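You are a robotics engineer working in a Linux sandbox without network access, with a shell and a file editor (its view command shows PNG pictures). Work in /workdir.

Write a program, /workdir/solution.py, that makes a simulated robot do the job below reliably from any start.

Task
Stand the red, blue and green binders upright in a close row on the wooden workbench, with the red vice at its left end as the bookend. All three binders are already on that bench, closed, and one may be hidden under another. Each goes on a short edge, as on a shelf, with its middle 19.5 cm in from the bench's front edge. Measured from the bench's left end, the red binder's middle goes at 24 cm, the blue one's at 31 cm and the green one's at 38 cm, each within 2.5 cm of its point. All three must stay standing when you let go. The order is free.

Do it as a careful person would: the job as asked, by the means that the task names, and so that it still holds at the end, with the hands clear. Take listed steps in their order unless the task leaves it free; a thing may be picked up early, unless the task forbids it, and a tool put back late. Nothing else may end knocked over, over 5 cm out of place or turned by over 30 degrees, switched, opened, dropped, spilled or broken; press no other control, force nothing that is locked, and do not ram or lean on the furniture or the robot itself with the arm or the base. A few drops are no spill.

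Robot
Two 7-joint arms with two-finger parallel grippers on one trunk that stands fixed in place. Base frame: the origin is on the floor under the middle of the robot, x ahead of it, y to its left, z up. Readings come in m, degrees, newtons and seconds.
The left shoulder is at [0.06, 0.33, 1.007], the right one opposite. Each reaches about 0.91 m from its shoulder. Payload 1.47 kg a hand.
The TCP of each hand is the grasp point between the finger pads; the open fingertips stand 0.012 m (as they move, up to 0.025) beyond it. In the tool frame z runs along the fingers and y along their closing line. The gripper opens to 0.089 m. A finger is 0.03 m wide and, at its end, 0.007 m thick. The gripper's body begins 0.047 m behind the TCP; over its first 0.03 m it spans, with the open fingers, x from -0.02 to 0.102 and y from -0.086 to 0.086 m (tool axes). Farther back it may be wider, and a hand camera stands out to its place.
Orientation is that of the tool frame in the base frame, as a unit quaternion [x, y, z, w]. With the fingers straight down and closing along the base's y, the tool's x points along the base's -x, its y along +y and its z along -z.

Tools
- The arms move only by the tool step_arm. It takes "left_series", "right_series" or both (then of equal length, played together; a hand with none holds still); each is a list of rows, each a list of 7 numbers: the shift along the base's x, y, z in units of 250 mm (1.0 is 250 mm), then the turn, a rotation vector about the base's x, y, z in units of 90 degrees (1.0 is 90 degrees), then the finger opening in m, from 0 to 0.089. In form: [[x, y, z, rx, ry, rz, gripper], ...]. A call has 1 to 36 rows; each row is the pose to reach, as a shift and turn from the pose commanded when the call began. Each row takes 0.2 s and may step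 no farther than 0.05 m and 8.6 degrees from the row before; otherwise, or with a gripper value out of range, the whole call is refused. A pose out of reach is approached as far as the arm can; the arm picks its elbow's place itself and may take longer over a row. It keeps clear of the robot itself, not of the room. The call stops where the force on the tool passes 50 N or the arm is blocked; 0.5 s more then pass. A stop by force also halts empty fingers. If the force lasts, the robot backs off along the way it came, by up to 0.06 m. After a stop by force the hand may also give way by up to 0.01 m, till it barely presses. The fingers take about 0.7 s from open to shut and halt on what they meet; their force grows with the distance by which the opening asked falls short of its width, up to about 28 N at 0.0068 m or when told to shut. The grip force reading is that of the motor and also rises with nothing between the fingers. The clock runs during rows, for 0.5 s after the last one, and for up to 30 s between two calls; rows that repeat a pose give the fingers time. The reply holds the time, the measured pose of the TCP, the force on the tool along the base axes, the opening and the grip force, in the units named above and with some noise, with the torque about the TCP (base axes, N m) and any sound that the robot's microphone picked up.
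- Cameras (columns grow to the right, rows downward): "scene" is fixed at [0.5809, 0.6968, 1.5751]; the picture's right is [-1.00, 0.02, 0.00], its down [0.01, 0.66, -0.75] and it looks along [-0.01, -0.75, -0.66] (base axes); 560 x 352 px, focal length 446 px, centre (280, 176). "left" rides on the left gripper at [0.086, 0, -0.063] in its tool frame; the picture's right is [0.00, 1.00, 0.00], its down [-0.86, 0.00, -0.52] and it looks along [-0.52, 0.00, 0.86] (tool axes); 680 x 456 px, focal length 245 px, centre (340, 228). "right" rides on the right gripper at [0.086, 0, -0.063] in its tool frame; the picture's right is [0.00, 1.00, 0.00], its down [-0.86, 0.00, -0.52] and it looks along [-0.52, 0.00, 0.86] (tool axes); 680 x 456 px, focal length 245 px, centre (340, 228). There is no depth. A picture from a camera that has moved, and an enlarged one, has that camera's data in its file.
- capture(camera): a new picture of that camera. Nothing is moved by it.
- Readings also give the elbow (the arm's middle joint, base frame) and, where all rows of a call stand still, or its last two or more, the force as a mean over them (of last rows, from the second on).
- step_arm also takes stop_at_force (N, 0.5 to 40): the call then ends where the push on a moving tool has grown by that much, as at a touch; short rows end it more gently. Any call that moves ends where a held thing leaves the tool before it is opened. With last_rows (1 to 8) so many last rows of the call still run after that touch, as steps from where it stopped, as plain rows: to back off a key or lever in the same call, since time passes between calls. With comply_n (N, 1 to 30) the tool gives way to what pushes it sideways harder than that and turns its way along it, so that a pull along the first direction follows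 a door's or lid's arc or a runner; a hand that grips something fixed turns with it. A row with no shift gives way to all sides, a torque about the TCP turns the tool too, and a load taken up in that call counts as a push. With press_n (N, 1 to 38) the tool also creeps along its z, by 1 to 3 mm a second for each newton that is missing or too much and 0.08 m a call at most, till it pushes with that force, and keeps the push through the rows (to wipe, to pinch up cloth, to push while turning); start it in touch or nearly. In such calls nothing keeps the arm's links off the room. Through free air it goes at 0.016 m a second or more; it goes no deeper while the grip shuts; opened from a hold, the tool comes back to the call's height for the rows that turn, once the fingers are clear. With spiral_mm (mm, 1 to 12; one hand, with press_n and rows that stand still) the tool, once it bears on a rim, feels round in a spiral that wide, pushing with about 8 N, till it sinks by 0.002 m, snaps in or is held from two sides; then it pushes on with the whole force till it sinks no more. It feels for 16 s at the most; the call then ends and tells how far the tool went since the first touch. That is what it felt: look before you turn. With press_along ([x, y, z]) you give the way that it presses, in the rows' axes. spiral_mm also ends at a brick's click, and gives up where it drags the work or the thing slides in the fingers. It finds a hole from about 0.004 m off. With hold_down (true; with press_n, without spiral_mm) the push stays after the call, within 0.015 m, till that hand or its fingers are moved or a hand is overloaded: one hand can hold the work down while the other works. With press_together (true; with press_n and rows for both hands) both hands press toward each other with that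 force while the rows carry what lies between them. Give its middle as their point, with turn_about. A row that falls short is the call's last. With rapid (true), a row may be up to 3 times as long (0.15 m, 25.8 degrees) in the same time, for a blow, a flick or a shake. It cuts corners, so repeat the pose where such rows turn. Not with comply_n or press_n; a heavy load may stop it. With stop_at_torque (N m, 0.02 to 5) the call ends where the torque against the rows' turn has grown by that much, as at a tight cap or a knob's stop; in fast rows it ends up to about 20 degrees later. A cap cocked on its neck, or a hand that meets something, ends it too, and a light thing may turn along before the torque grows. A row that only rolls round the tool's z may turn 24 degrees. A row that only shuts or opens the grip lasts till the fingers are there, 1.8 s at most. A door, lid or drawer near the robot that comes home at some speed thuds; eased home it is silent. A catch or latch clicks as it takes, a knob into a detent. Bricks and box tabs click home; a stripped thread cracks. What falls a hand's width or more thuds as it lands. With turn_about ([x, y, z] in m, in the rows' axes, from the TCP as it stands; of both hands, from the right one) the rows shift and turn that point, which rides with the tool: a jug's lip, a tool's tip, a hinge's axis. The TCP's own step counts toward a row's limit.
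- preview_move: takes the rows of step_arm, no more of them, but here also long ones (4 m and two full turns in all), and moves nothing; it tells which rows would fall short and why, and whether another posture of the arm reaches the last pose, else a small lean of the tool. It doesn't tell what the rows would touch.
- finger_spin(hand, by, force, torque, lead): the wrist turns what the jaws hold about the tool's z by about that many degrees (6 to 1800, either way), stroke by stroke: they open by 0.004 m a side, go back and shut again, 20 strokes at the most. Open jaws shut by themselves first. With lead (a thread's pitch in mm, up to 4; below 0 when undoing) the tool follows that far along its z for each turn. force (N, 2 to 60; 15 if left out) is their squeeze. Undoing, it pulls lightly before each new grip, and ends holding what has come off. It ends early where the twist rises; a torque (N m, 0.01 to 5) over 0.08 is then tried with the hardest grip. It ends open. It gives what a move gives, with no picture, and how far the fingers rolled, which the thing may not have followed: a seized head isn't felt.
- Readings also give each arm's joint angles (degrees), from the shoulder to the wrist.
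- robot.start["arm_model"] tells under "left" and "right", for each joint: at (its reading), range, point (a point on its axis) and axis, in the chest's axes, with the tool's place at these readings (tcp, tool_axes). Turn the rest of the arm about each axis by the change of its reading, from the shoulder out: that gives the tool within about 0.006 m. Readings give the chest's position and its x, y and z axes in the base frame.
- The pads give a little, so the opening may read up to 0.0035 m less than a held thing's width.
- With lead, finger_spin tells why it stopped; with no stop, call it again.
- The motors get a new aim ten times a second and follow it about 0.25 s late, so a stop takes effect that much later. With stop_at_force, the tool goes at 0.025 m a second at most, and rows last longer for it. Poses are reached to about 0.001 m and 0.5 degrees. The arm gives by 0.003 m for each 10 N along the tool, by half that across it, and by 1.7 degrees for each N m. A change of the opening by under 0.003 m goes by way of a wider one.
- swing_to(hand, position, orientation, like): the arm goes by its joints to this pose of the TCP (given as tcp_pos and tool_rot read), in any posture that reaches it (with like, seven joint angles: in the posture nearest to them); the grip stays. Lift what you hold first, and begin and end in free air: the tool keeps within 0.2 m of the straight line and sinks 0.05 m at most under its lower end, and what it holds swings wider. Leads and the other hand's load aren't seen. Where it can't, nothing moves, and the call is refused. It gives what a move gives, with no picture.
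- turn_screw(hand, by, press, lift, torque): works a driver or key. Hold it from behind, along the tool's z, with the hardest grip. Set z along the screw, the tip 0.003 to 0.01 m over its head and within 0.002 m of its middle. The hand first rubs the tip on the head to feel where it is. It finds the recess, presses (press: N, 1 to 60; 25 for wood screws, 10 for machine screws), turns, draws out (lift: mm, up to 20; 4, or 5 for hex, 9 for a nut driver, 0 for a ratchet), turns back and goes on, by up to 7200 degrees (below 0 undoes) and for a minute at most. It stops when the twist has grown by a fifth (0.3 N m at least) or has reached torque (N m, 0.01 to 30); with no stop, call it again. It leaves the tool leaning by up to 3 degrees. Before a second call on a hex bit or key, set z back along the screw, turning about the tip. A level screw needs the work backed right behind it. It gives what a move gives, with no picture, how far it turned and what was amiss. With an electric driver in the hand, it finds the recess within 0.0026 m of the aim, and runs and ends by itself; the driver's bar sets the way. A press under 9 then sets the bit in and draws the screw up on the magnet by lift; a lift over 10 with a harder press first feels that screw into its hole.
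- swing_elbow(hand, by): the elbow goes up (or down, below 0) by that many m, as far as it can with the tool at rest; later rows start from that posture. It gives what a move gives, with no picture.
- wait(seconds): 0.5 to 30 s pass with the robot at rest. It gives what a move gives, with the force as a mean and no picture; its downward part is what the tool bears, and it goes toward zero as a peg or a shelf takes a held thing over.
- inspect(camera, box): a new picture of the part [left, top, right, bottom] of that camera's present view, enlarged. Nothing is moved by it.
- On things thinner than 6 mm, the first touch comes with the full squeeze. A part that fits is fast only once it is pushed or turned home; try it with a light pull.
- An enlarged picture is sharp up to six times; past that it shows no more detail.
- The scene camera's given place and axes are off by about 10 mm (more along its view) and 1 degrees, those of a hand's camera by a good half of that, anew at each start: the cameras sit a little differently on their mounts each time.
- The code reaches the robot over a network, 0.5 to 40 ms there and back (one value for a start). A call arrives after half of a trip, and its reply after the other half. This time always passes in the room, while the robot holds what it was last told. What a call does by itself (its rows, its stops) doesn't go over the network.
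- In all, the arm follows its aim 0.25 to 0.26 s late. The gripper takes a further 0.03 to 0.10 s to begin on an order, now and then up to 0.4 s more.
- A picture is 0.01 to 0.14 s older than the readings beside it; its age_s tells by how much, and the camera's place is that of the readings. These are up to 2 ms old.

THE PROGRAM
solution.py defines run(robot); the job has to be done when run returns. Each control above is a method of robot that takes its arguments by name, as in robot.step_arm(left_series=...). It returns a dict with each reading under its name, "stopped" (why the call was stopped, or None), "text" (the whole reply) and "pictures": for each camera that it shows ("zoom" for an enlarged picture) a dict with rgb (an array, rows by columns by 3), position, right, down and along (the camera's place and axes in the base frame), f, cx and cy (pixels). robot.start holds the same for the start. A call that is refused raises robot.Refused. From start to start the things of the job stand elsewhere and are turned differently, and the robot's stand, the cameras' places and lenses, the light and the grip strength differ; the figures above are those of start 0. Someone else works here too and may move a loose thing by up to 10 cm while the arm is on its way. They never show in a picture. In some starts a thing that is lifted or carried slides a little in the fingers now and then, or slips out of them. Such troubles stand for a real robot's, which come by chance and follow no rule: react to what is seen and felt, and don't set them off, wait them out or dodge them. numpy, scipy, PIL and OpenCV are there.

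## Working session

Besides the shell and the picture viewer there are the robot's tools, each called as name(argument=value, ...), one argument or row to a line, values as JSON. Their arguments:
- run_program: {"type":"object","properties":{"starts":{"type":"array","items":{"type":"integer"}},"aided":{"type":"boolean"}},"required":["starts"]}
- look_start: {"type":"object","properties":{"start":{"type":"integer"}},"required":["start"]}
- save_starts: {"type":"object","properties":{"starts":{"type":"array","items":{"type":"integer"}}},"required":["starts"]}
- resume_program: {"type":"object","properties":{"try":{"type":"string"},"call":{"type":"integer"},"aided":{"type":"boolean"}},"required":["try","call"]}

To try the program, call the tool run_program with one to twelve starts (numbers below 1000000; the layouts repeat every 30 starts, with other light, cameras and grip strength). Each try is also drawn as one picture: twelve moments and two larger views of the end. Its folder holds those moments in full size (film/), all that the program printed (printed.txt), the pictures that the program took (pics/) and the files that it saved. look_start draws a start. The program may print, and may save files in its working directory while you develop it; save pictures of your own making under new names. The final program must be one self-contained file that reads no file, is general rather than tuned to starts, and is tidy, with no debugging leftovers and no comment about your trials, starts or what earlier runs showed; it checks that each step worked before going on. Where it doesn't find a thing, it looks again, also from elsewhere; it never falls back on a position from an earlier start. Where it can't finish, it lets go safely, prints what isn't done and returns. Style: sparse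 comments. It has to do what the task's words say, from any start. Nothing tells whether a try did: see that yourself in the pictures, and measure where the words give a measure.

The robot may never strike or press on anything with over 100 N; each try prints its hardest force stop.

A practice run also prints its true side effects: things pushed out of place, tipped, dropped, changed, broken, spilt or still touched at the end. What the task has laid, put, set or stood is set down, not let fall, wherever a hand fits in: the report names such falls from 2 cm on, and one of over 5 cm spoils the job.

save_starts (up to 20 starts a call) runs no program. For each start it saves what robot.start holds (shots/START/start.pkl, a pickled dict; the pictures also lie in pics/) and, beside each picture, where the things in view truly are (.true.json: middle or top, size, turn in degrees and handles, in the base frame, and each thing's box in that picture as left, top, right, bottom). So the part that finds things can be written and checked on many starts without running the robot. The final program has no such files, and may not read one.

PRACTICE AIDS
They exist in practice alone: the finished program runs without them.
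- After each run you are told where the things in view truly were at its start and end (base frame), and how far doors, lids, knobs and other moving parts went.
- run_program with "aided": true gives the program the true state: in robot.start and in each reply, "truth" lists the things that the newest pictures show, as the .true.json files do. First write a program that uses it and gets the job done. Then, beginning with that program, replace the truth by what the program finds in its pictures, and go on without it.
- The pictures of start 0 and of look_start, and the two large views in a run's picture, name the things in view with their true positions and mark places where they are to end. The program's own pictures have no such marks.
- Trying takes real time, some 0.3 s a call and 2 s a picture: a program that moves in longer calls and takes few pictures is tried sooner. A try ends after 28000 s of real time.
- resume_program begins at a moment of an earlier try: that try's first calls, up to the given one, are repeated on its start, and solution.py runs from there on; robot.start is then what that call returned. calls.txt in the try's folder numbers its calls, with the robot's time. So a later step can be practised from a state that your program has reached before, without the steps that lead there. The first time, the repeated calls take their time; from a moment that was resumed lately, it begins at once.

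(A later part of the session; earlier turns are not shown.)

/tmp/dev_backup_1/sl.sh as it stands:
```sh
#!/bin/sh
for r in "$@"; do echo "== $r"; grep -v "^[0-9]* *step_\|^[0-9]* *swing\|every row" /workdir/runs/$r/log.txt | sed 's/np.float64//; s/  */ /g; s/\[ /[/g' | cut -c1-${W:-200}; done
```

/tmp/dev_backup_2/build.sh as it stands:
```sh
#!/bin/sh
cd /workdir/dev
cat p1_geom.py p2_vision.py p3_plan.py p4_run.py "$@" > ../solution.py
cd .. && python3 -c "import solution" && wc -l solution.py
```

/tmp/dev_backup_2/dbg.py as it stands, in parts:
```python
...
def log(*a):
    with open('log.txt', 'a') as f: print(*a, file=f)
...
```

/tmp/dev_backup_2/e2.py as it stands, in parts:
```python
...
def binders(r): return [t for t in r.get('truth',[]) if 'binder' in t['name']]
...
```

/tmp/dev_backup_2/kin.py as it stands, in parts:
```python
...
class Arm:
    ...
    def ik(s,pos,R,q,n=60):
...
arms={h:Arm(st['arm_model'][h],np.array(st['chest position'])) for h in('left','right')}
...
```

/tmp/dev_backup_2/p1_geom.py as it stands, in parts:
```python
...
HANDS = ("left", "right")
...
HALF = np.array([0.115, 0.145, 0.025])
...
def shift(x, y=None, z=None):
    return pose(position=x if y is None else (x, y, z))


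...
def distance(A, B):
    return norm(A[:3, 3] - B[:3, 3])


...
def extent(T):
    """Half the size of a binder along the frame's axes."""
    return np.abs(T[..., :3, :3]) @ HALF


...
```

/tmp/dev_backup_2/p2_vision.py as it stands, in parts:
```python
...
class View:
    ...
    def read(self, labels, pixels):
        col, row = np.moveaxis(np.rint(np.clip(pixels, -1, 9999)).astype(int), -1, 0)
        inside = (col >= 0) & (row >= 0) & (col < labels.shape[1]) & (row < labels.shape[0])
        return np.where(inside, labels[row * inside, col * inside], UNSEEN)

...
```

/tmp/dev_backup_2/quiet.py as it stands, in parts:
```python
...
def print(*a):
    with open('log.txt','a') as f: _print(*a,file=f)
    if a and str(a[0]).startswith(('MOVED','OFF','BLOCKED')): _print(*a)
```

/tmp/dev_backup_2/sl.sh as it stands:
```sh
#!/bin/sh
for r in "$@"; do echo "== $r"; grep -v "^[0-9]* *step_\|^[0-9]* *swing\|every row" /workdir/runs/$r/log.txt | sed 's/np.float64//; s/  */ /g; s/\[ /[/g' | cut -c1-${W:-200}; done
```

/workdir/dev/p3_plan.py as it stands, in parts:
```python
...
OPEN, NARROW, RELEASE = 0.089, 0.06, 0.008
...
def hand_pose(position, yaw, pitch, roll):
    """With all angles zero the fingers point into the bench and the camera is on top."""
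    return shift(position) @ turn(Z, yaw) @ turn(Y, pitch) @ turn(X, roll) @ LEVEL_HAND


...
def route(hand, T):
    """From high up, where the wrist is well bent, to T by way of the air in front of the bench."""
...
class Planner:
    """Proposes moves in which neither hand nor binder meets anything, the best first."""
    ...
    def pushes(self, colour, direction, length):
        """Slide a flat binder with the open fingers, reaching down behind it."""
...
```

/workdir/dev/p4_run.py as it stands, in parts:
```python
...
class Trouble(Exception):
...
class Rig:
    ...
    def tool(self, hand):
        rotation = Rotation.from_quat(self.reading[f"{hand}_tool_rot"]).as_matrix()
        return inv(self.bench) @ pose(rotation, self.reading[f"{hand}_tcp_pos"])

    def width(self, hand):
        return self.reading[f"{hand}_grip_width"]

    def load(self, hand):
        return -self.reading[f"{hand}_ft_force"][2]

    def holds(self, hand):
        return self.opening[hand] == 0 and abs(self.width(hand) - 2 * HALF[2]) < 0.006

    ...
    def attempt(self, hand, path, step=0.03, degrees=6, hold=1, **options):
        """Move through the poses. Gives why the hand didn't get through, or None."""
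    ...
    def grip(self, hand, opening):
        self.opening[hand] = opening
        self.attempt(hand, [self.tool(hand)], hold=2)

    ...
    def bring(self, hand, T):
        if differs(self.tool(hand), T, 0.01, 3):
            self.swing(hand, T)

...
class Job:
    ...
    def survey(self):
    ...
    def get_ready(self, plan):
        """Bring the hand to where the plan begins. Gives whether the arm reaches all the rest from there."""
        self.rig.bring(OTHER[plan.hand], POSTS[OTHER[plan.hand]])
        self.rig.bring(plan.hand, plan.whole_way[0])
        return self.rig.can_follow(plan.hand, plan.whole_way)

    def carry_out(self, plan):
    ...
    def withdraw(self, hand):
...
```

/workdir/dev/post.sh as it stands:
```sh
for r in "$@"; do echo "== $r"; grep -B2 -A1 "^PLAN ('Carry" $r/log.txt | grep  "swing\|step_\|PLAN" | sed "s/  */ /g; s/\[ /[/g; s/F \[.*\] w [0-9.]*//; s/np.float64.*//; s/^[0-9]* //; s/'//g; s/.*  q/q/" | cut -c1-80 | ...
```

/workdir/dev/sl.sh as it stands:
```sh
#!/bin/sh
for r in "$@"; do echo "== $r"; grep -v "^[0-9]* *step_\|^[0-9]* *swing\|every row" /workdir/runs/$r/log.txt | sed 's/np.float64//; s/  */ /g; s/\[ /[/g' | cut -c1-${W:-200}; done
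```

```bash
cd /workdir && grep -h "^TRACK" runs/023_*/log.txt | sed 's/  */ /g; s/\[ /[/g; s/np.float64//' | python3 -c "
import sys,re,numpy as np
n=0;none=0
for l in sys.stdin:
    n+=1
    if 'None' in l: none+=1; print(l.strip()); continue
    v=[np.array(x.split(),int) for x in re.findall(r'\[([-\d ]+)\]',l)]
    d=v[2]-v[0]; a=v[3]-v[1]
    if np.abs(v[4]).max()>3 or np.linalg.norm(d)>4 or np.abs(a).max()>1: print(l.strip())
print(n,none)"
```

```text
TRACK red exp [71 -321 140] [0 0 60] got None 0.3
TRACK blue exp [21 -609 154] [0 2 30] got None 0.3
TRACK blue exp [47 -609 209] [0 11 60] got [45 -607 212] [0 11 60] ('err [-1 1 1]', (0.92)) 0.1
TRACK blue exp [86 -608 231] [0 25 90] got [84 -608 235] [0 25 90] ('err [-1 0 1]', (0.94)) 0.1
TRACK blue exp [122 -401 183] [0 25 90] got [121 -401 188] [0 26 90] ('err [-1 0 2]', (0.9)) 0.1
TRACK blue exp [51 -399 150] [0 -1 90] got [46 -399 151] [0 2 90] ('err [-1 1 2]', (0.9)) 0.1
TRACK blue exp [195 -310 146] [1 0 90] got [192 -310 150] [1 1 90] ('err [-1 2 3]', (0.65)) 0.1
TRACK green exp [71 -615 95] [0 1 30] got None 0.4
TRACK green exp [70 -615 149] [0 0 90] got [71 -615 151] [0 2 90] ('err [0 0 2]', (0.94)) 0.1
TRACK green exp [70 -387 148] [0 0 90] got [70 -387 151] [0 2 90] ('err [-1 0 2]', (0.9)) 0.1
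TRACK green exp [195 -385 147] [0 0 90] got [195 -385 151] [0 2 90] ('err [-1 1 3]', (0.62)) 0.1
TRACK red exp [70 -320 144] [0 -2 59] got None 0.4
TRACK red exp [195 -234 145] [0 1 90] got [199 -234 142] [0 0 90] ('err [5 4 -4]', (0.73)) 0.2
TRACK blue exp [23 -605 152] [-1 3 30] got None 0.3
TRACK blue exp [47 -604 210] [0 11 60] got [46 -604 210] [-1 13 60] ('err [-1 2 0]', (0.9)) 0.1
TRACK blue exp [122 -402 182] [0 25 90] got [124 -402 184] [0 27 90] ('err [1 2 2]', (0.9)) 0.1
TRACK blue exp [50 -398 150] [0 0 90] got [50 -398 151] [0 2 90] ('err [0 1 2]', (0.9)) 0.1
TRACK blue exp [51 -310 150] [0 -1 90] got [46 -310 154] [0 3 90] ('err [0 2 2]', (0.85)) 0.1
TRACK blue exp [196 -310 148] [0 -1 90] got None 0.4
TRACK green exp [71 -614 96] [0 0 30] got None 0.3
TRACK red exp [72 -319 96] [0 0 29] got [72 -325 93] [-3 1 29] ('err [0 -2 -1]', (0.9)) 0.1
TRACK red exp [71 -318 140] [0 0 61] got None 0.3
TRACK red exp [70 -318 149] [0 0 90] got [69 -318 149] [0 2 90] ('err [0 0 0]', (0.94)) 0.1
TRACK red exp [72 -237 148] [0 0 90] got [71 -237 148] [0 2 90] ('err [0 0 -1]', (0.91)) 0.1
TRACK red exp [196 -235 147] [0 0 90] got [197 -235 147] [0 2 90] ('err [2 1 -1]', (0.66)) 0.1
TRACK blue exp [20 -602 151] [1 3 30] got None 0.3
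TRACK blue exp [46 -606 210] [0 11 59] got [42 -609 206] [-1 11 59] ('err [0 -1 -1]', (0.9)) 0.1
TRACK blue exp [51 -398 150] [1 -1 90] got [48 -398 146] [1 0 90] ('err [1 0 0]', (0.92)) 0.1
TRACK blue exp [197 -310 148] [0 0 90] got None 0.4
TRACK green exp [71 -615 95] [0 0 29] got None 0.4
TRACK green exp [71 -616 140] [0 0 61] got [70 -619 135] [-1 2 61] ('err [1 -2 -5]', (0.85)) 0.1
TRACK red exp [71 -321 142] [-1 -1 60] got None 0.4
TRACK blue exp [23 -605 151] [-1 3 30] got None 0.3
TRACK blue exp [90 -606 234] [-1 24 89] got [86 -606 231] [-1 24 89] ('err [0 1 1]', (0.94)) 0.1
TRACK blue exp [54 -399 155] [0 -2 90] got [49 -399 146] [0 -1 90] ('err [1 1 1]', (0.92)) 0.1
TRACK blue exp [195 -310 146] [-1 0 90] got None 0.3
TRACK green exp [70 -614 96] [0 0 30] got None 0.4
TRACK red exp [70 -318 141] [0 -1 60] got None 0.4
TRACK red exp [70 -321 149] [0 -1 90] got [69 -321 147] [0 1 90] ('err [0 1 0]', (0.92)) 0.1
TRACK blue exp [22 -605 152] [0 3 30] got None 0.3
TRACK blue exp [88 -606 231] [0 25 90] got [86 -606 235] [0 25 90] ('err [0 0 1]', (0.94)) 0.1
TRACK blue exp [123 -400 188] [0 24 90] got [114 -400 181] [0 27 90] ('err [1 2 -1]', (0.88)) 0.2
TRACK blue exp [50 -400 152] [0 -1 90] got [43 -400 151] [0 3 90] ('err [-1 1 0]', (0.9)) 0.1
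TRACK green exp [70 -613 96] [0 1 30] got None 0.3
TRACK red exp [69 -319 140] [0 0 60] got None 0.4
TRACK blue exp [23 -604 150] [0 3 31] got None 0.3
TRACK blue exp [51 -312 148] [0 -1 90] got [49 -312 148] [0 1 90] ('err [-2 2 1]', (0.88)) 0.1
TRACK green exp [69 -615 97] [0 0 30] got None 0.4
TRACK green exp [70 -615 142] [0 0 59] got [69 -619 136] [-1 0 59] ('err [-1 1 -1]', (0.89)) 0.1
120 21
```

```bash
cd /workdir && for r in runs/023_*; do echo $r; sed 's/  */ /g; s/\[ /[/g; s/ q \[.*\]//; s/np.float64//' $r/log.txt | grep -E "step_.* (-6[01]|-59|-3[01]|-29)\] F" | sed 's/.*\] F/F/' | paste -s -d' '; done; grep -h "gripper_force\|grip" runs/023_start0/printed.txt | head -3; grep -c "" runs/023_start0/calls.txt; grep -h "REFUSED" -B1 -A2 runs/023_start0/log.txt | cut -c1-200
```

```text
runs/023_start0
F [-1.9, 0.7, -7.1] w 0.0501  F [-0.4, -0.3, -6.2] w 0.0501  F [0.0, 0.1, -8.9] w 0.05  F [0.5, 0.6, -7.6] w 0.05  F [0.9, -0.2, -6.0] w 0.05  F [0.3, 0.7, -8.3] w 0.05 
runs/023_start1
F [-0.7, 0.1, -7.5] w 0.0501  F [-1.2, -0.9, -1.9] w 0.0501  F [-0.1, -0.7, -3.5] w 0.0501  F [-0.8, 0.2, -4.2] w 0.0501  F [-0.6, -1.7, -5.5] w 0.0501  F [0.9, 0.2, -8.2] w 0.0497  F [-0.8, -1.0, -8.9] w 0.0497 
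runs/023_start1025
F [-0.8, 0.4, -3.5] w 0.0504  F [0.6, -0.1, -5.0] w 0.0501  F [-0.9, -0.5, -7.6] w 0.0501  F [-0.6, -0.3, -6.8] w 0.05  F [-0.4, -0.1, -5.9] w 0.05  F [-0.1, -0.3, -6.1] w 0.05  F [0.3, -0.5, -5.5] w 0.0534  F [0.5, -1.1, -5.1] w 0.0518 
runs/023_start22
F [1.3, -0.7, -6.1] w 0.0504  F [0.0, 0.0, -6.7] w 0.0504  F [-0.5, -0.3, -7.8] w 0.0504  F [-0.3, -0.7, -5.0] w 0.05  F [0.0, 0.1, -5.8] w 0.05  F [0.5, 0.6, -7.9] w 0.05  F [-0.9, -0.2, -3.9] w 0.05 
runs/023_start7
F [1.0, -0.6, -7.1] w 0.0503  F [-0.7, -0.3, -4.9] w 0.0503  F [-1.4, 0.1, -7.4] w 0.0499  F [-0.2, -0.5, -8.1] w 0.0499  F [-0.5, -0.4, -8.3] w 0.0499  F [0.6, 0.8, -7.5] w 0.0499  F [0.7, 0.1, -7.1] w 0.0499 
runs/023_start8
F [0.1, -0.8, -5.7] w 0.0501  F [0.1, 0.6, -7.0] w 0.0501  F [-0.7, 0.0, -7.2] w 0.0501  F [0.3, -0.2, -7.6] w 0.0501  F [-1.7, 0.0, -4.1] w 0.0496  F [0.3, -2.5, 0.5] w 0.0496  F [0.7, -0.8, -5.2] w 0.0496  F [0.8, -1.0, -6.4] w 0.0496 
111
REFRESH 2 0.7 red [  70 -321   25] [0 0 0] err [ 0 -1  0] | blue [  16 -607   75] [0 0 0] err [ 0 -2  0] | green [  69 -615   25] [0 0 0] err [-1  0  0]
31 swing_to REFUSED it found no way there; nothing moved
32   step_ r 83.4 [ -89 -400  420] [-15   0 -90] F [0.2, -0.2, 0.0] w 0.0889 q [  32   14   44   85 -100   91    5]  
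33   preview right_series every row is in reach
--
REFRESH 2 0.5 red [ 192 -234  145] [ 0  0 90] err [0 0 0] | blue [ 192 -311  145] [ 0  0 90] err [-1  0  0] | green [  70 -616   25] [0 0 0] err [ 0 -1  0]
87 swing_to REFUSED it found no way there; nothing moved
88   step_ r 174.8 [ -87 -399  420] [-15   0 -90] F [0.2, 0.4, -0.9] w 0.0888 q [ 32  14  43  84 -99  90   5]  
89   preview right_series every row is in reach
```

```bash
cd /workdir && python3 - <<'EOF'
import pickle,glob,os
for n in sorted(int(os.path.basename(d)) for d in glob.glob('shots/*'))[:45]:
    s=pickle.load(open(f'shots/{n}/start.pkl','rb'))
    print(n, s['left_tcp_pos'], s['right_tcp_pos'], s['pictures']['left']['f'] if 'left' in s['pictures'] else None, end=' | ')
    if n%3==2: print()
EOF
cat > dev/k3.py <<'EOF'
exec(open('/workdir/dev/kin.py').read())
exec(''.join(open('/workdir/dev/'+f).read() for f in('p1_geom.py','p2_vision.py','p3_plan.py')))
rng=np.random.default_rng(0)
for Y0 in (.4,.5):
  for yb in (-0.32,-0.615):
    for pitch in (65,55,45,35):
        out=[]
        for h in HANDS:
            best=0
            q=np.radians([40,30,0,60,0,40,0])
            for x in np.arange(0.6,1.05,0.01):
                T=hand_pose((x,Y0+yb,0.9+0.04+0.055),0,pitch,0)
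                r=None
                for k in range(6):
                    r=arms[h].ik(T[:3,3],T[:3,:3],q+(k>0)*rng.normal(size=7)*0.5)
                    if r is not None: break
                if r is None: break
                q=r;best=x
            out.append(round(best,2))
        print(Y0,yb,pitch,out)
EOF
python3 dev/k3.py
```

```text
0 [0.3478, 0.1801, 1.2076] [0.3127, -0.07, 1.2343] 245.1 | 1 [0.3446, 0.1857, 1.1949] [0.3663, -0.1382, 1.1653] 245.1 | 2 [0.3286, 0.2136, 1.2173] [0.372, -0.1222, 1.2112] 245.1 | 
3 [0.3411, 0.1925, 1.2296] [0.3686, -0.1318, 1.1326] 245.1 | 4 [0.3669, 0.1372, 1.2224] [0.3595, -0.1553, 1.1841] 245.1 | 5 [0.3571, 0.161, 1.1328] [0.3553, -0.1651, 1.2199] 245.1 | 
6 [0.3334, 0.2054, 1.1823] [0.3797, -0.0952, 1.1345] 245.1 | 7 [0.3248, 0.2186, 1.1464] [0.3756, -0.1104, 1.1875] 245.1 | 8 [0.3601, 0.1542, 1.1792] [0.3743, -0.1144, 1.1855] 245.1 | 
9 [0.3373, 0.199, 1.218] [0.365, -0.1419, 1.1262] 245.1 | 10 [0.3559, 0.1639, 1.2022] [0.3758, -0.1098, 1.1375] 245.1 | 11 [0.3753, 0.1119, 1.1632] [0.3589, -0.1567, 1.1563] 245.1 | 
12 [0.3722, 0.1213, 1.1798] [0.3653, -0.141, 1.1691] 245.1 | 13 [0.3665, 0.1371, 1.2271] [0.3611, -0.1514, 1.2048] 245.1 | 14 [0.3365, 0.6196, 1.1381] [0.3691, -0.1306, 1.1781] 245.1 | 
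15 [0.3569, 0.1613, 1.1786] [0.3451, -0.1848, 1.1358] 245.1 | 16 [0.3492, 0.1776, 1.1452] [0.3785, -0.1006, 1.1672] 245.1 | 17 [0.3349, 0.2028, 1.1856] [0.3801, -0.0945, 1.2076] 245.1 | 
18 [0.3635, 0.1456, 1.1546] [0.3565, -0.1622, 1.2191] 245.1 | 19 [0.3379, 0.6183, 1.1276] [0.3691, -0.131, 1.1561] 245.1 | 20 [0.3547, 0.1662, 1.1449] [0.3698, -0.1292, 1.1451] 245.1 | 
21 [0.3591, 0.1564, 1.2219] [0.3728, -0.1195, 1.2346] 245.1 | 22 [0.3474, 0.181, 1.2317] [0.3643, -0.1439, 1.2122] 245.1 | 23 [0.3344, 0.204, 1.2193] [0.3759, -0.1103, 1.2243] 245.1 | 
24 [0.3331, 0.2058, 1.1915] [0.3706, -0.1268, 1.1479] 245.1 | 25 [0.4037, 0.2267, 1.1584] [0.3553, -0.1641, 1.1323] 245.1 | 26 [0.3308, 0.2095, 1.1865] [0.3826, -0.0835, 1.2016] 245.1 | 
27 [0.3479, 0.1797, 1.1621] [0.3763, -0.1087, 1.2005] 245.1 | 28 [0.34, 0.1945, 1.1551] [0.3775, -0.104, 1.15] 245.1 | 29 [0.3674, 0.1363, 1.208] [0.3545, -0.1664, 1.2325] 245.1 | 
30 [0.3283, 0.2134, 1.1462] [0.382, -0.0856, 1.1401] 245.1 | 31 [0.3388, 0.1965, 1.1361] [0.3686, -0.1323, 1.1373] 245.1 | 32 [0.3506, 0.1747, 1.2052] [0.316, -0.0525, 1.226] 245.1 | 
33 [0.3471, 0.1815, 1.1368] [0.367, -0.1372, 1.1757] 245.1 | 34 [0.3563, 0.1624, 1.1272] [0.3644, -0.1431, 1.1541] 245.1 | 35 [0.3507, 0.1741, 1.195] [0.345, -0.185, 1.146] 245.1 | 
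36 [0.362, 0.1497, 1.1495] [0.3711, -0.1246, 1.1891] 245.1 | 37 [0.3265, 0.2162, 1.1451] [0.3827, -0.0832, 1.1713] 245.1 | 38 [0.3976, 0.237, 1.1807] [0.3567, -0.1617, 1.1325] 245.1 | 
39 [0.3207, 0.2248, 1.215] [0.3655, -0.1401, 1.1616] 245.1 | 233 [0.3508, 0.174, 1.1367] [0.3778, -0.1042, 1.1326] 245.1 | 
1000 [0.355, 0.1658, 1.2252] [0.3759, -0.1096, 1.1724] 245.1 | 1001 [0.3562, 0.1628, 1.2247] [0.353, -0.1695, 1.2119] 245.1 | 
1002 [0.3687, 0.1316, 1.171] [0.3538, -0.1675, 1.2099] 245.1 | 1003 [0.3753, 0.1117, 1.2294] [0.3682, -0.1331, 1.1638] 245.1 | 0.4 -0.32 65 [np.float64(0.81), np.float64(0.72)]
0.4 -0.32 55 [np.float64(0.85), np.float64(0.76)]
0.4 -0.32 45 [np.float64(0.88), np.float64(0.8)]
0.4 -0.32 35 [np.float64(0.9), np.float64(0.82)]
0.4 -0.615 65 [0, np.float64(0.84)]
0.4 -0.615 55 [np.float64(0.63), np.float64(0.88)]
0.4 -0.615 45 [np.float64(0.67), np.float64(0.91)]
0.4 -0.615 35 [np.float64(0.71), np.float64(0.94)]
0.5 -0.32 65 [np.float64(0.84), np.float64(0.63)]
0.5 -0.32 55 [np.float64(0.87), np.float64(0.67)]
0.5 -0.32 45 [np.float64(0.91), np.float64(0.71)]
0.5 -0.32 35 [np.float64(0.93), np.float64(0.74)]
0.5 -0.615 65 [np.float64(0.69), np.float64(0.82)]
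0.5 -0.615 55 [np.float64(0.73), np.float64(0.86)]
0.5 -0.615 45 [np.float64(0.77), np.float64(0.89)]
0.5 -0.615 35 [np.float64(0.8), np.float64(0.91)]
```

```bash
cd /workdir && python3 - <<'EOF'
p='dev/p4_run.py'; s=open(p).read()
s=s.replace("return self.opening[hand] == 0 and abs(self.width(hand) - 2 * HALF[2]) < 0.006","return self.opening[hand] == 0 and -0.006 < self.width(hand) - 2 * HALF[2] < 0.02")
open(p,'w').write(s)
EOF
cat > dev/harness.py <<'EOF'

def shove(job, colour, length, dy=0, opening=OPEN, z=None, hand='right'):
    rig, T = job.rig, job.binders[colour]
    P = hand_pose((T[0, 3] - extent(T)[0] - 0.045, T[1, 3] + dy, T[2, 3] + 0.005 if z is None else z), 0, 10, 0)
    way = route(hand, P); rig.bring(hand, way[0]); rig.opening[hand] = opening
    rig.attempt(hand, way[1:]); rig.attempt(hand, [shift(0.045 - 0.018 + length, 0, 0) @ P], step=0.006)
    rig.attempt(hand, [P]); job.withdraw(hand)
def side(job, colour, direction, length):
    for plan in Planner(job.binders, inv(job.rig.bench)[1, 3]).pushes(colour, np.array(direction), length):
        if job.get_ready(plan):
            job.carry_out(plan); job.withdraw(plan.hand); return
    log('HARNESS no side plan')
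SLIP = {}
_align = Job.align
def align(self, hand, T, grasp):
    grasp = _align(self, hand, T, grasp)
    colour = min(self.binders, key=lambda c: distance(self.binders[c], T))
    SLIP['n', colour] = SLIP.get(('n', colour), 0) + 1
    if SLIP.get(colour) == SLIP['n', colour]:
        log('HARNESS slip', colour)
        rig = self.rig; rig.opening[hand] = 0.062
        rig.attempt(hand, [rig.tool(hand) @ shift(0, 0, -0.05)], step=0.05, hold=0); rig.grip(hand, 0)
        raise Trouble('harness slip')
    return grasp
Job.align = align
_find = Job.find_workplace
def find(self):
    _find(self)
    todo = SCENARIOS.get(tuple(self.rig.robot.start['left_tcp_pos']))
    log('HARNESS', todo)
    if todo:
        self.survey(); job = self; before = dict(self.binders)
        exec(todo, globals(), {'job': self})
        log('HARNESS done')
Job.find_workplace = find
EOF
cat > dev/scen.sh <<'EOF'
#!/bin/sh
# usage: scen.sh START 'code' START 'code' ...
cd /workdir; python3 - "$@" <<'PY'
import sys,pickle
a=sys.argv[1:]
d={tuple(pickle.load(open(f'shots/{n}/start.pkl','rb'))['left_tcp_pos']):c for n,c in zip(a[::2],a[1::2])}
open('dev/scen.py','w').write('SCENARIOS = '+repr(d)+'\n')
PY
dev/build.sh dbg.py harness.py scen.py
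EOF
chmod +x dev/scen.sh
dev/scen.sh 1 'shove(job,"red",0.10)' 3 'shove(job,"red",0.06,0.08,0)' 4 'side(job,"blue",(0,-1,0),0.08)' 7 'shove(job,"blue",0.09)' 2 'shove(job,"green",0.08,z=0.022)' 5 'shove(job,"red",0.10)'
```

```text
1173 solution.py
```

run_program(
  starts=[1,3,4,7,2,5],
  aided=true,
)

```text
start 1: the program ran to its end; ended at 298 s after 143 calls; force stops 0; side effects: none; picture: runs/024_start1/film.png
truly, at the start (base frame, m): report binder middle [0.55, 0.13, 0.925], turned 26.0 degrees; fitting bench top top [0.805, -0.3, 0.9], turned -90.0 degrees; report binder middle [0.54, -0.155, 0.975], turned 50.0 degrees; report binder middle [0.55, -0.165, 0.925], turned 20.0 degrees; vice screw bar middle [0.4, 0.36, 0.946], turned to -0.0 degrees (shut 0.0, open 200.0); vice jaw middle [0.474, 0.36, 0.97], slid to -0.0 (shut 0.0, open 0.08)
truly, at the end (base frame, m): report binder middle [0.673, 0.214, 1.045], turned 90.0 degrees; fitting bench top top [0.805, -0.3, 0.9], turned -90.0 degrees; report binder middle [0.672, 0.139, 1.045], turned 90.0 degrees; report binder middle [0.674, 0.064, 1.045], turned 90.0 degrees; vice jaw middle [0.474, 0.36, 0.97], slid to -0.0 (shut 0.0, open 0.08); vice screw bar middle [0.4, 0.36, 0.946], turned to -0.0 degrees (shut 0.0, open 200.0)
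truly, parts that move: vice screw bar turns from 0 (shut) to 200 (open) degrees: -0 at the start, -0 to -0 on the way, -0 at the end; vice jaw slides from 0 (shut) to 80 (open) mm: -0 at the start, -0 to -0 on the way, -0 at the end
All three binders stand in their places.

start 3: the program ran to its end; ended at 356 s after 155 calls; force stops 0; side effects: none; picture: runs/024_start3/film.png
truly, at the start (base frame, m): report binder middle [0.6, 0.13, 0.925], turned 26.0 degrees; fitting bench top top [0.855, -0.3, 0.9], turned -90.0 degrees; report binder middle [0.59, -0.155, 0.975], turned 50.0 degrees; report binder middle [0.6, -0.165, 0.925], turned 20.0 degrees; vice screw bar middle [0.45, 0.36, 0.946], turned to -0.0 degrees (shut 0.0, open 200.0); vice jaw middle [0.525, 0.36, 0.97], slid to -0.0 (shut 0.0, open 0.08)
truly, at the end (base frame, m): report binder middle [0.722, 0.212, 1.045], turned 90.0 degrees; fitting bench top top [0.855, -0.3, 0.9], turned -90.0 degrees; report binder middle [0.723, 0.138, 1.045], turned 90.0 degrees; report binder middle [0.723, 0.062, 1.045], turned 90.0 degrees; vice jaw middle [0.525, 0.36, 0.97], slid to -0.0 (shut 0.0, open 0.08); vice screw bar middle [0.45, 0.36, 0.946], turned to -0.0 degrees (shut 0.0, open 200.0)
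truly, parts that move: vice screw bar turns from 0 (shut) to 200 (open) degrees: -0 at the start, -0 to -0 on the way, -0 at the end; vice jaw slides from 0 (shut) to 80 (open) mm: -0 at the start, -0 to -0 on the way, -0 at the end
All three binders stand in their places.

start 4: the program ran to its end; ended at 254 s after 133 calls; force stops 0; side effects: none; picture: runs/024_start4/film.png
truly, at the start (base frame, m): report binder middle [0.6, 0.08, 0.925], turned 26.0 degrees; fitting bench top top [0.855, -0.35, 0.9], turned -90.0 degrees; report binder middle [0.59, -0.205, 0.975], turned 50.0 degrees; report binder middle [0.6, -0.215, 0.925], turned 20.0 degrees; vice screw bar middle [0.45, 0.31, 0.946], turned to -0.0 degrees (shut 0.0, open 200.0); vice jaw middle [0.524, 0.31, 0.97], slid to -0.0 (shut 0.0, open 0.08)
truly, at the end (base frame, m): report binder middle [0.721, 0.164, 1.045], turned 91.0 degrees; fitting bench top top [0.855, -0.35, 0.9], turned -90.0 degrees; report binder middle [0.723, 0.089, 1.045], turned 90.0 degrees; report binder middle [0.727, 0.015, 1.045], turned 91.0 degrees; vice jaw middle [0.524, 0.31, 0.97], slid to -0.0 (shut 0.0, open 0.08); vice screw bar middle [0.45, 0.31, 0.946], turned to -0.0 degrees (shut 0.0, open 200.0)
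truly, parts that move: vice screw bar turns from 0 (shut) to 200 (open) degrees: -0 at the start, -0 to -0 on the way, -0 at the end; vice jaw slides from 0 (shut) to 80 (open) mm: -0 at the start, -0 to -0 on the way, -0 at the end
All three binders stand in their places.

start 7: the program ran to its end; ended at 257 s after 131 calls; force stops 0; side effects: none; picture: runs/024_start7/film.png
truly, at the start (base frame, m): report binder middle [0.6, 0.18, 0.925], turned 26.0 degrees; fitting bench top top [0.855, -0.25, 0.9], turned -90.0 degrees; report binder middle [0.59, -0.105, 0.975], turned 50.0 degrees; report binder middle [0.6, -0.115, 0.925], turned 20.0 degrees; vice screw bar middle [0.45, 0.41, 0.946], turned to -0.0 degrees (shut 0.0, open 200.0); vice jaw middle [0.524, 0.41, 0.97], slid to -0.0 (shut 0.0, open 0.08)
truly, at the end (base frame, m): report binder middle [0.724, 0.265, 1.045], turned 90.0 degrees; fitting bench top top [0.855, -0.25, 0.9], turned -90.0 degrees; report binder middle [0.724, 0.189, 1.045], turned 90.0 degrees; report binder middle [0.723, 0.113, 1.045], turned 90.0 degrees; vice jaw middle [0.524, 0.41, 0.97], slid to -0.0 (shut 0.0, open 0.08); vice screw bar middle [0.45, 0.41, 0.946], turned to -0.0 degrees (shut 0.0, open 200.0)
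truly, parts that move: vice screw bar turns from 0 (shut) to 200 (open) degrees: -0 at the start, -0 to -0 on the way, -0 at the end; vice jaw slides from 0 (shut) to 80 (open) mm: -0 at the start, -0 to -0 on the way, -0 at the end
All three binders stand in their places.

start 2: the program ran to its end; ended at 190 s after 73 calls; force stops 0; side effects: binder s1 on the floor; picture: runs/024_start2/film.png
truly, at the start (base frame, m): report binder middle [0.55, 0.18, 0.925], turned 26.0 degrees; fitting bench top top [0.805, -0.25, 0.9], turned -90.0 degrees; report binder middle [0.54, -0.105, 0.975], turned 50.0 degrees; report binder middle [0.55, -0.115, 0.925], turned 20.0 degrees; vice screw bar middle [0.4, 0.41, 0.946], turned to -0.0 degrees (shut 0.0, open 200.0); vice jaw middle [0.475, 0.41, 0.97], slid to -0.0 (shut 0.0, open 0.08)
truly, at the end (base frame, m): report binder middle [0.676, 0.263, 1.045], turned 90.0 degrees; fitting bench top top [0.805, -0.25, 0.9], turned -90.0 degrees; report binder middle [0.361, -0.11, 0.025], turned 174.0 degrees; report binder middle [0.613, -0.114, 0.925], turned -1.0 degrees; vice jaw middle [0.475, 0.41, 0.97], slid to -0.0 (shut 0.0, open 0.08); vice screw bar middle [0.4, 0.41, 0.946], turned to -0.0 degrees (shut 0.0, open 200.0)
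truly, parts that move: vice screw bar turns from 0 (shut) to 200 (open) degrees: -0 at the start, -0 to -0 on the way, -0 at the end; vice jaw slides from 0 (shut) to 80 (open) mm: -0 at the start, -0 to -0 on the way, -0 at the end
Not done: the blue binder is not seen standing in its place.
Not done: the green binder is not seen standing in its place.

start 5: the program ran to its end; ended at 138 s after 64 calls; force stops 0; side effects: none; picture: runs/024_start5/film.png
truly, at the start (base frame, m): report binder middle [0.65, 0.08, 0.925], turned 26.0 degrees; fitting bench top top [0.905, -0.35, 0.9], turned -90.0 degrees; report binder middle [0.64, -0.205, 0.975], turned 50.0 degrees; report binder middle [0.65, -0.215, 0.925], turned 20.0 degrees; vice screw bar middle [0.5, 0.31, 0.946], turned to -0.0 degrees (shut 0.0, open 200.0); vice jaw middle [0.574, 0.31, 0.97], slid to -0.0 (shut 0.0, open 0.08)
truly, at the end (base frame, m): report binder middle [0.745, 0.079, 0.925], turned 36.0 degrees; fitting bench top top [0.905, -0.35, 0.9], turned -90.0 degrees; report binder middle [0.597, -0.203, 0.975], turned 16.0 degrees; report binder middle [0.65, -0.215, 0.925], turned 8.0 degrees; vice jaw middle [0.574, 0.31, 0.97], slid to -0.0 (shut 0.0, open 0.08); vice screw bar middle [0.5, 0.31, 0.946], turned to -0.0 degrees (shut 0.0, open 200.0)
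truly, parts that move: vice screw bar turns from 0 (shut) to 200 (open) degrees: -0 at the start, -0 to -0 on the way, -0 at the end; vice jaw slides from 0 (shut) to 80 (open) mm: -0 at the start, -0 to -0 on the way, -0 at the end
Not done: the red binder is not seen standing in its place.
Not done: the blue binder is not seen standing in its place.
Not done: the green binder is not seen standing in its place.
```

```bash
cd /workdir && W=190 dev/sl.sh 024_start2 024_start5 024_start3 | grep -v TRACK
```

```text
== 024_start2
BENCH [479 499 900] [0 0 0] [-0.001 -0.001 0. ] 28.5
HARNESS shove(job,"green",0.08,z=0.022)
REFRESH 2 4.4 red [71 -319 25] [0 0 0] err [1 1 0] | blue [60 -606 75] [0 0 0] err [0 -1 0] | green? [60 -606 25] [0 0 0] err [-10 9 0]
HARNESS done
REFRESH 2 9.0 red [71 -319 25] [0 0 0] err [1 1 0] | blue [120 -604 75] [0 0 0] err [0 -1 0] | green? [60 -606 25] [0 0 0] err [-73 7 0]
PLAN ('Carry', 'red', 'right', (0, 0), 0.089, (-0.097)) 0.1
REFRESH 1 0.3 red [71 -319 25] [0 0 0] err [1 1 0] | blue [121 -604 75] [1 0 0] err [1 -1 0] | green? [60 -606 25] [0 0 0] err [-73 7 0]
REFRESH 2 5.1 red [196 -236 145] [0 0 90] err [0 1 0] | blue [121 -606 75] [0 0 0] err [0 0 0] | green? [60 -606 25] [0 0 0] err [-73 8 0]
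PLAN ('Push', 'blue', 'right', (65,), 0.089, (0.0)) 0.2
REFRESH 1 0.3 red [197 -237 145] [0 0 90] err [1 0 0] | blue [121 -606 75] [0 0 0] err [0 0 0] | green? [60 -606 25] [0 0 0] err [-73 8 0]
REFRESH 2 10.1 red [196 -236 145] [-1 0 90] err [0 1 0] | blue? [12 -607 75] [0 0 0] err [-121 7 50] | green [133 -625 25] [-178 0 0] err [0 -11 0]
REFRESH 3 7.6 red [196 -236 145] [-1 0 90] err [0 1 0] | blue? [12 -607 75] [0 0 0] err [-121 7 50] | green [133 -614 25] [180 0 -180] err [0 0 0]
REFRESH 4 7.2 red [196 -236 145] [-1 0 90] err [0 1 0] | blue? [12 -607 75] [0 0 0] err [-121 7 50] | green [133 -614 25] [180 0 -180] err [0 0 0]
PLAN None 0.6
== 024_start5
BENCH [580 399 900] [0 0 0] [-0. -0.001 0. ] 25.2
HARNESS shove(job,"red",0.10)
REFRESH 2 4.0 red [70 -320 25] [0 0 0] err [0 0 0] | blue [60 -607 75] [0 0 0] err [0 -2 0] | green? [60 -607 25] [0 0 0] err [-10 8 0]
HARNESS done
REFRESH 2 10.7 red [165 -321 25] [179 0 -180] err [0 0 0] | blue [61 -608 75] [0 0 0] err [1 -3 0] | green? [60 -607 25] [0 0 0] err [-10 8 0]
PLAN ('Push', 'blue', 'right', (65,), 0.089, (0.0)) 0.8
REFRESH 1 0.3 red [166 -321 25] [-1 0 0] err [1 0 0] | blue [61 -607 75] [0 0 0] err [1 -2 0] | green? [60 -607 25] [0 0 0] err [-10 8 0]
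REFRESH 2 0.8 red [166 -321 25] [-1 0 0] err [1 0 0] | blue [17 -605 75] [-1 0 0] err [0 -2 0] | green [71 -614 20] [0 -4 0] err [1 1 -5]
42 preview left_series left hand would fall short: row 3, 4, 5 (row 3: the arm is stretched; short by 0.071 m and 0.0 degrees; another posture of the arm reaches the last po
45 preview right_series right hand would fall short: row 3, 4, 5, 6, 7, 8, 9 (row 3: the arm is stretched; short by 0.163 m and 0.0 degrees; another posture of the arm reache
48 preview left_series left hand would fall short: row 3, 4 (row 3: the arm is stretched; short by 0.037 m and 0.0 degrees; another posture of the arm reaches the last pose)
51 preview right_series right hand would fall short: row 3, 4, 5, 6, 8, 9 (row 3: the arm is stretched; short by 0.124 m and 0.0 degrees; another posture of the arm reaches t
54 preview left_series left hand would fall short: row 3, 4, 5 (row 3: the arm is stretched; short by 0.07 m and 0.0 degrees; another posture of the arm reaches the last pos
57 preview right_series right hand would fall short: row 3, 4, 5, 6, 7, 8, 9 (row 3: the arm is stretched; short by 0.163 m and 0.0 degrees; another posture of the arm reache
60 preview left_series left hand would fall short: row 3, 4 (row 3: the arm is stretched; short by 0.039 m and 0.0 degrees; another posture of the arm reaches the last pose)
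63 preview right_series right hand would fall short: row 3, 4, 5, 6, 8, 9 (row 3: the arm is stretched; short by 0.126 m and 0.0 degrees; another posture of the arm reaches t
PLAN None 1.4
== 024_start3
BENCH [531 448 900] [0 0 0] [0.001 -0.002 0. ] 29.6
HARNESS shove(job,"red",0.06,0.08,0)
REFRESH 2 4.6 red [70 -318 25] [0 0 0] err [0 2 0] | blue [60 -605 75] [180 0 -180] err [0 0 0] | green? [60 -605 25] [180 0 -180] err [-10 10 0]
HARNESS done
REFRESH 2 8.5 red? [70 -318 25] [0 0 0] err [-56 13 0] | blue [72 -612 75] [175 0 180] err [0 0 0] | green? [60 -605 25] [180 0 -180] err [-18 17 0]
REFRESH 3 12.3 red? [70 -318 25] [0 0 0] err [-56 13 0] | blue [72 -611 75] [-5 0 0] err [0 1 0] | green? [60 -605 25] [180 0 -180] err [-18 17 0]
REFRESH 4 16.9 red? [70 -318 25] [0 0 0] err [-56 13 0] | blue [72 -611 75] [-5 0 0] err [0 1 0] | green? [60 -605 25] [180 0 -180] err [-18 17 0]
PLAN ('Push', 'blue', 'right', (65,), 0.089, (0.0)) 1.7
REFRESH 1 4.1 red [63 -292 125] [-6 0 0] err [-63 39 100] | blue [72 -610 75] [-5 0 0] err [0 2 0] | green? [60 -605 25] [180 0 -180] err [-18 17 0]
REFRESH 2 5.5 red? [70 -318 25] [0 0 0] err [-56 13 0] | blue [16 -604 75] [-6 0 0] err [0 0 0] | green [78 -620 25] [176 0 180] err [0 2 0]
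REFRESH 3 8.1 red [125 -329 25] [-6 0 0] err [-1 2 0] | blue [16 -604 75] [-6 0 0] err [0 0 0] | green [78 -620 25] [176 0 -180] err [0 2 0]
PLAN ('Push', 'red', 'left', (65,), 0.089, (0.0)) 0.3
REFRESH 1 0.6 red [126 -329 25] [-6 0 0] err [0 2 0] | blue [17 -605 75] [-6 0 0] err [1 -1 0] | green? [78 -620 25] [176 0 -180] err [0 2 0]
REFRESH 2 0.6 red [66 -325 25] [-5 0 0] err [0 2 0] | blue [13 -604 75] [-5 0 0] err [0 0 0] | green [78 -620 25] [176 0 180] err [0 2 0]
PLAN ('Carry', 'red', 'right', (0, 0), 0.089, (-0.094)) 0.1
REFRESH 1 0.3 red [65 -325 25] [-4 0 0] err [-1 2 0] | blue [12 -602 75] [-5 0 0] err [-1 2 0] | green [77 -620 25] [176 0 -180] err [-1 2 0]
REFRESH 2 0.6 red [192 -236 145] [0 0 90] err [0 2 0] | blue [12 -606 75] [-4 0 0] err [0 0 0] | green [78 -621 25] [176 0 180] err [0 1 0]
PLAN ('Carry', 'blue', 'right', (0.07, 0), 0.089, (-0.094)) 0.2
REFRESH 1 0.3 red [192 -236 145] [0 0 90] err [0 2 0] | blue [12 -604 75] [-4 0 0] err [0 2 0] | green [77 -619 25] [176 0 -180] err [-1 3 0]
REFRESH 2 0.6 red [192 -236 145] [0 0 90] err [0 2 0] | blue [193 -311 145] [0 0 90] err [0 1 0] | green [78 -622 25] [-4 0 0] err [0 0 0]
PLAN ('Push', 'green', 'right', (65,), 0.089, (0.0)) 0.4
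REFRESH 1 0.3 red [192 -237 145] [0 0 90] err [0 1 0] | blue [193 -312 145] [0 0 90] err [0 0 0] | green [77 -621 25] [-4 0 0] err [-1 1 0]
REFRESH 2 0.5 red [192 -236 145] [0 0 90] err [0 2 0] | blue [192 -311 145] [0 0 90] err [-1 1 0] | green [70 -620 25] [-4 0 0] err [0 1 0]
PLAN ('Carry', 'green', 'right', (0, 0), 0.089, (-0.097)) 0.1
REFRESH 1 0.4 red [192 -236 145] [0 0 90] err [0 2 0] | blue [193 -312 145] [0 0 90] err [0 0 0] | green [70 -620 25] [-4 0 0] err [0 1 0]
REFRESH 2 3.7 red [192 -236 145] [0 0 90] err [0 2 0] | blue [193 -312 145] [0 0 90] err [0 0 0] | green [192 -387 145] [0 0 90] err [-1 1 0]
PLAN None 0.0
```

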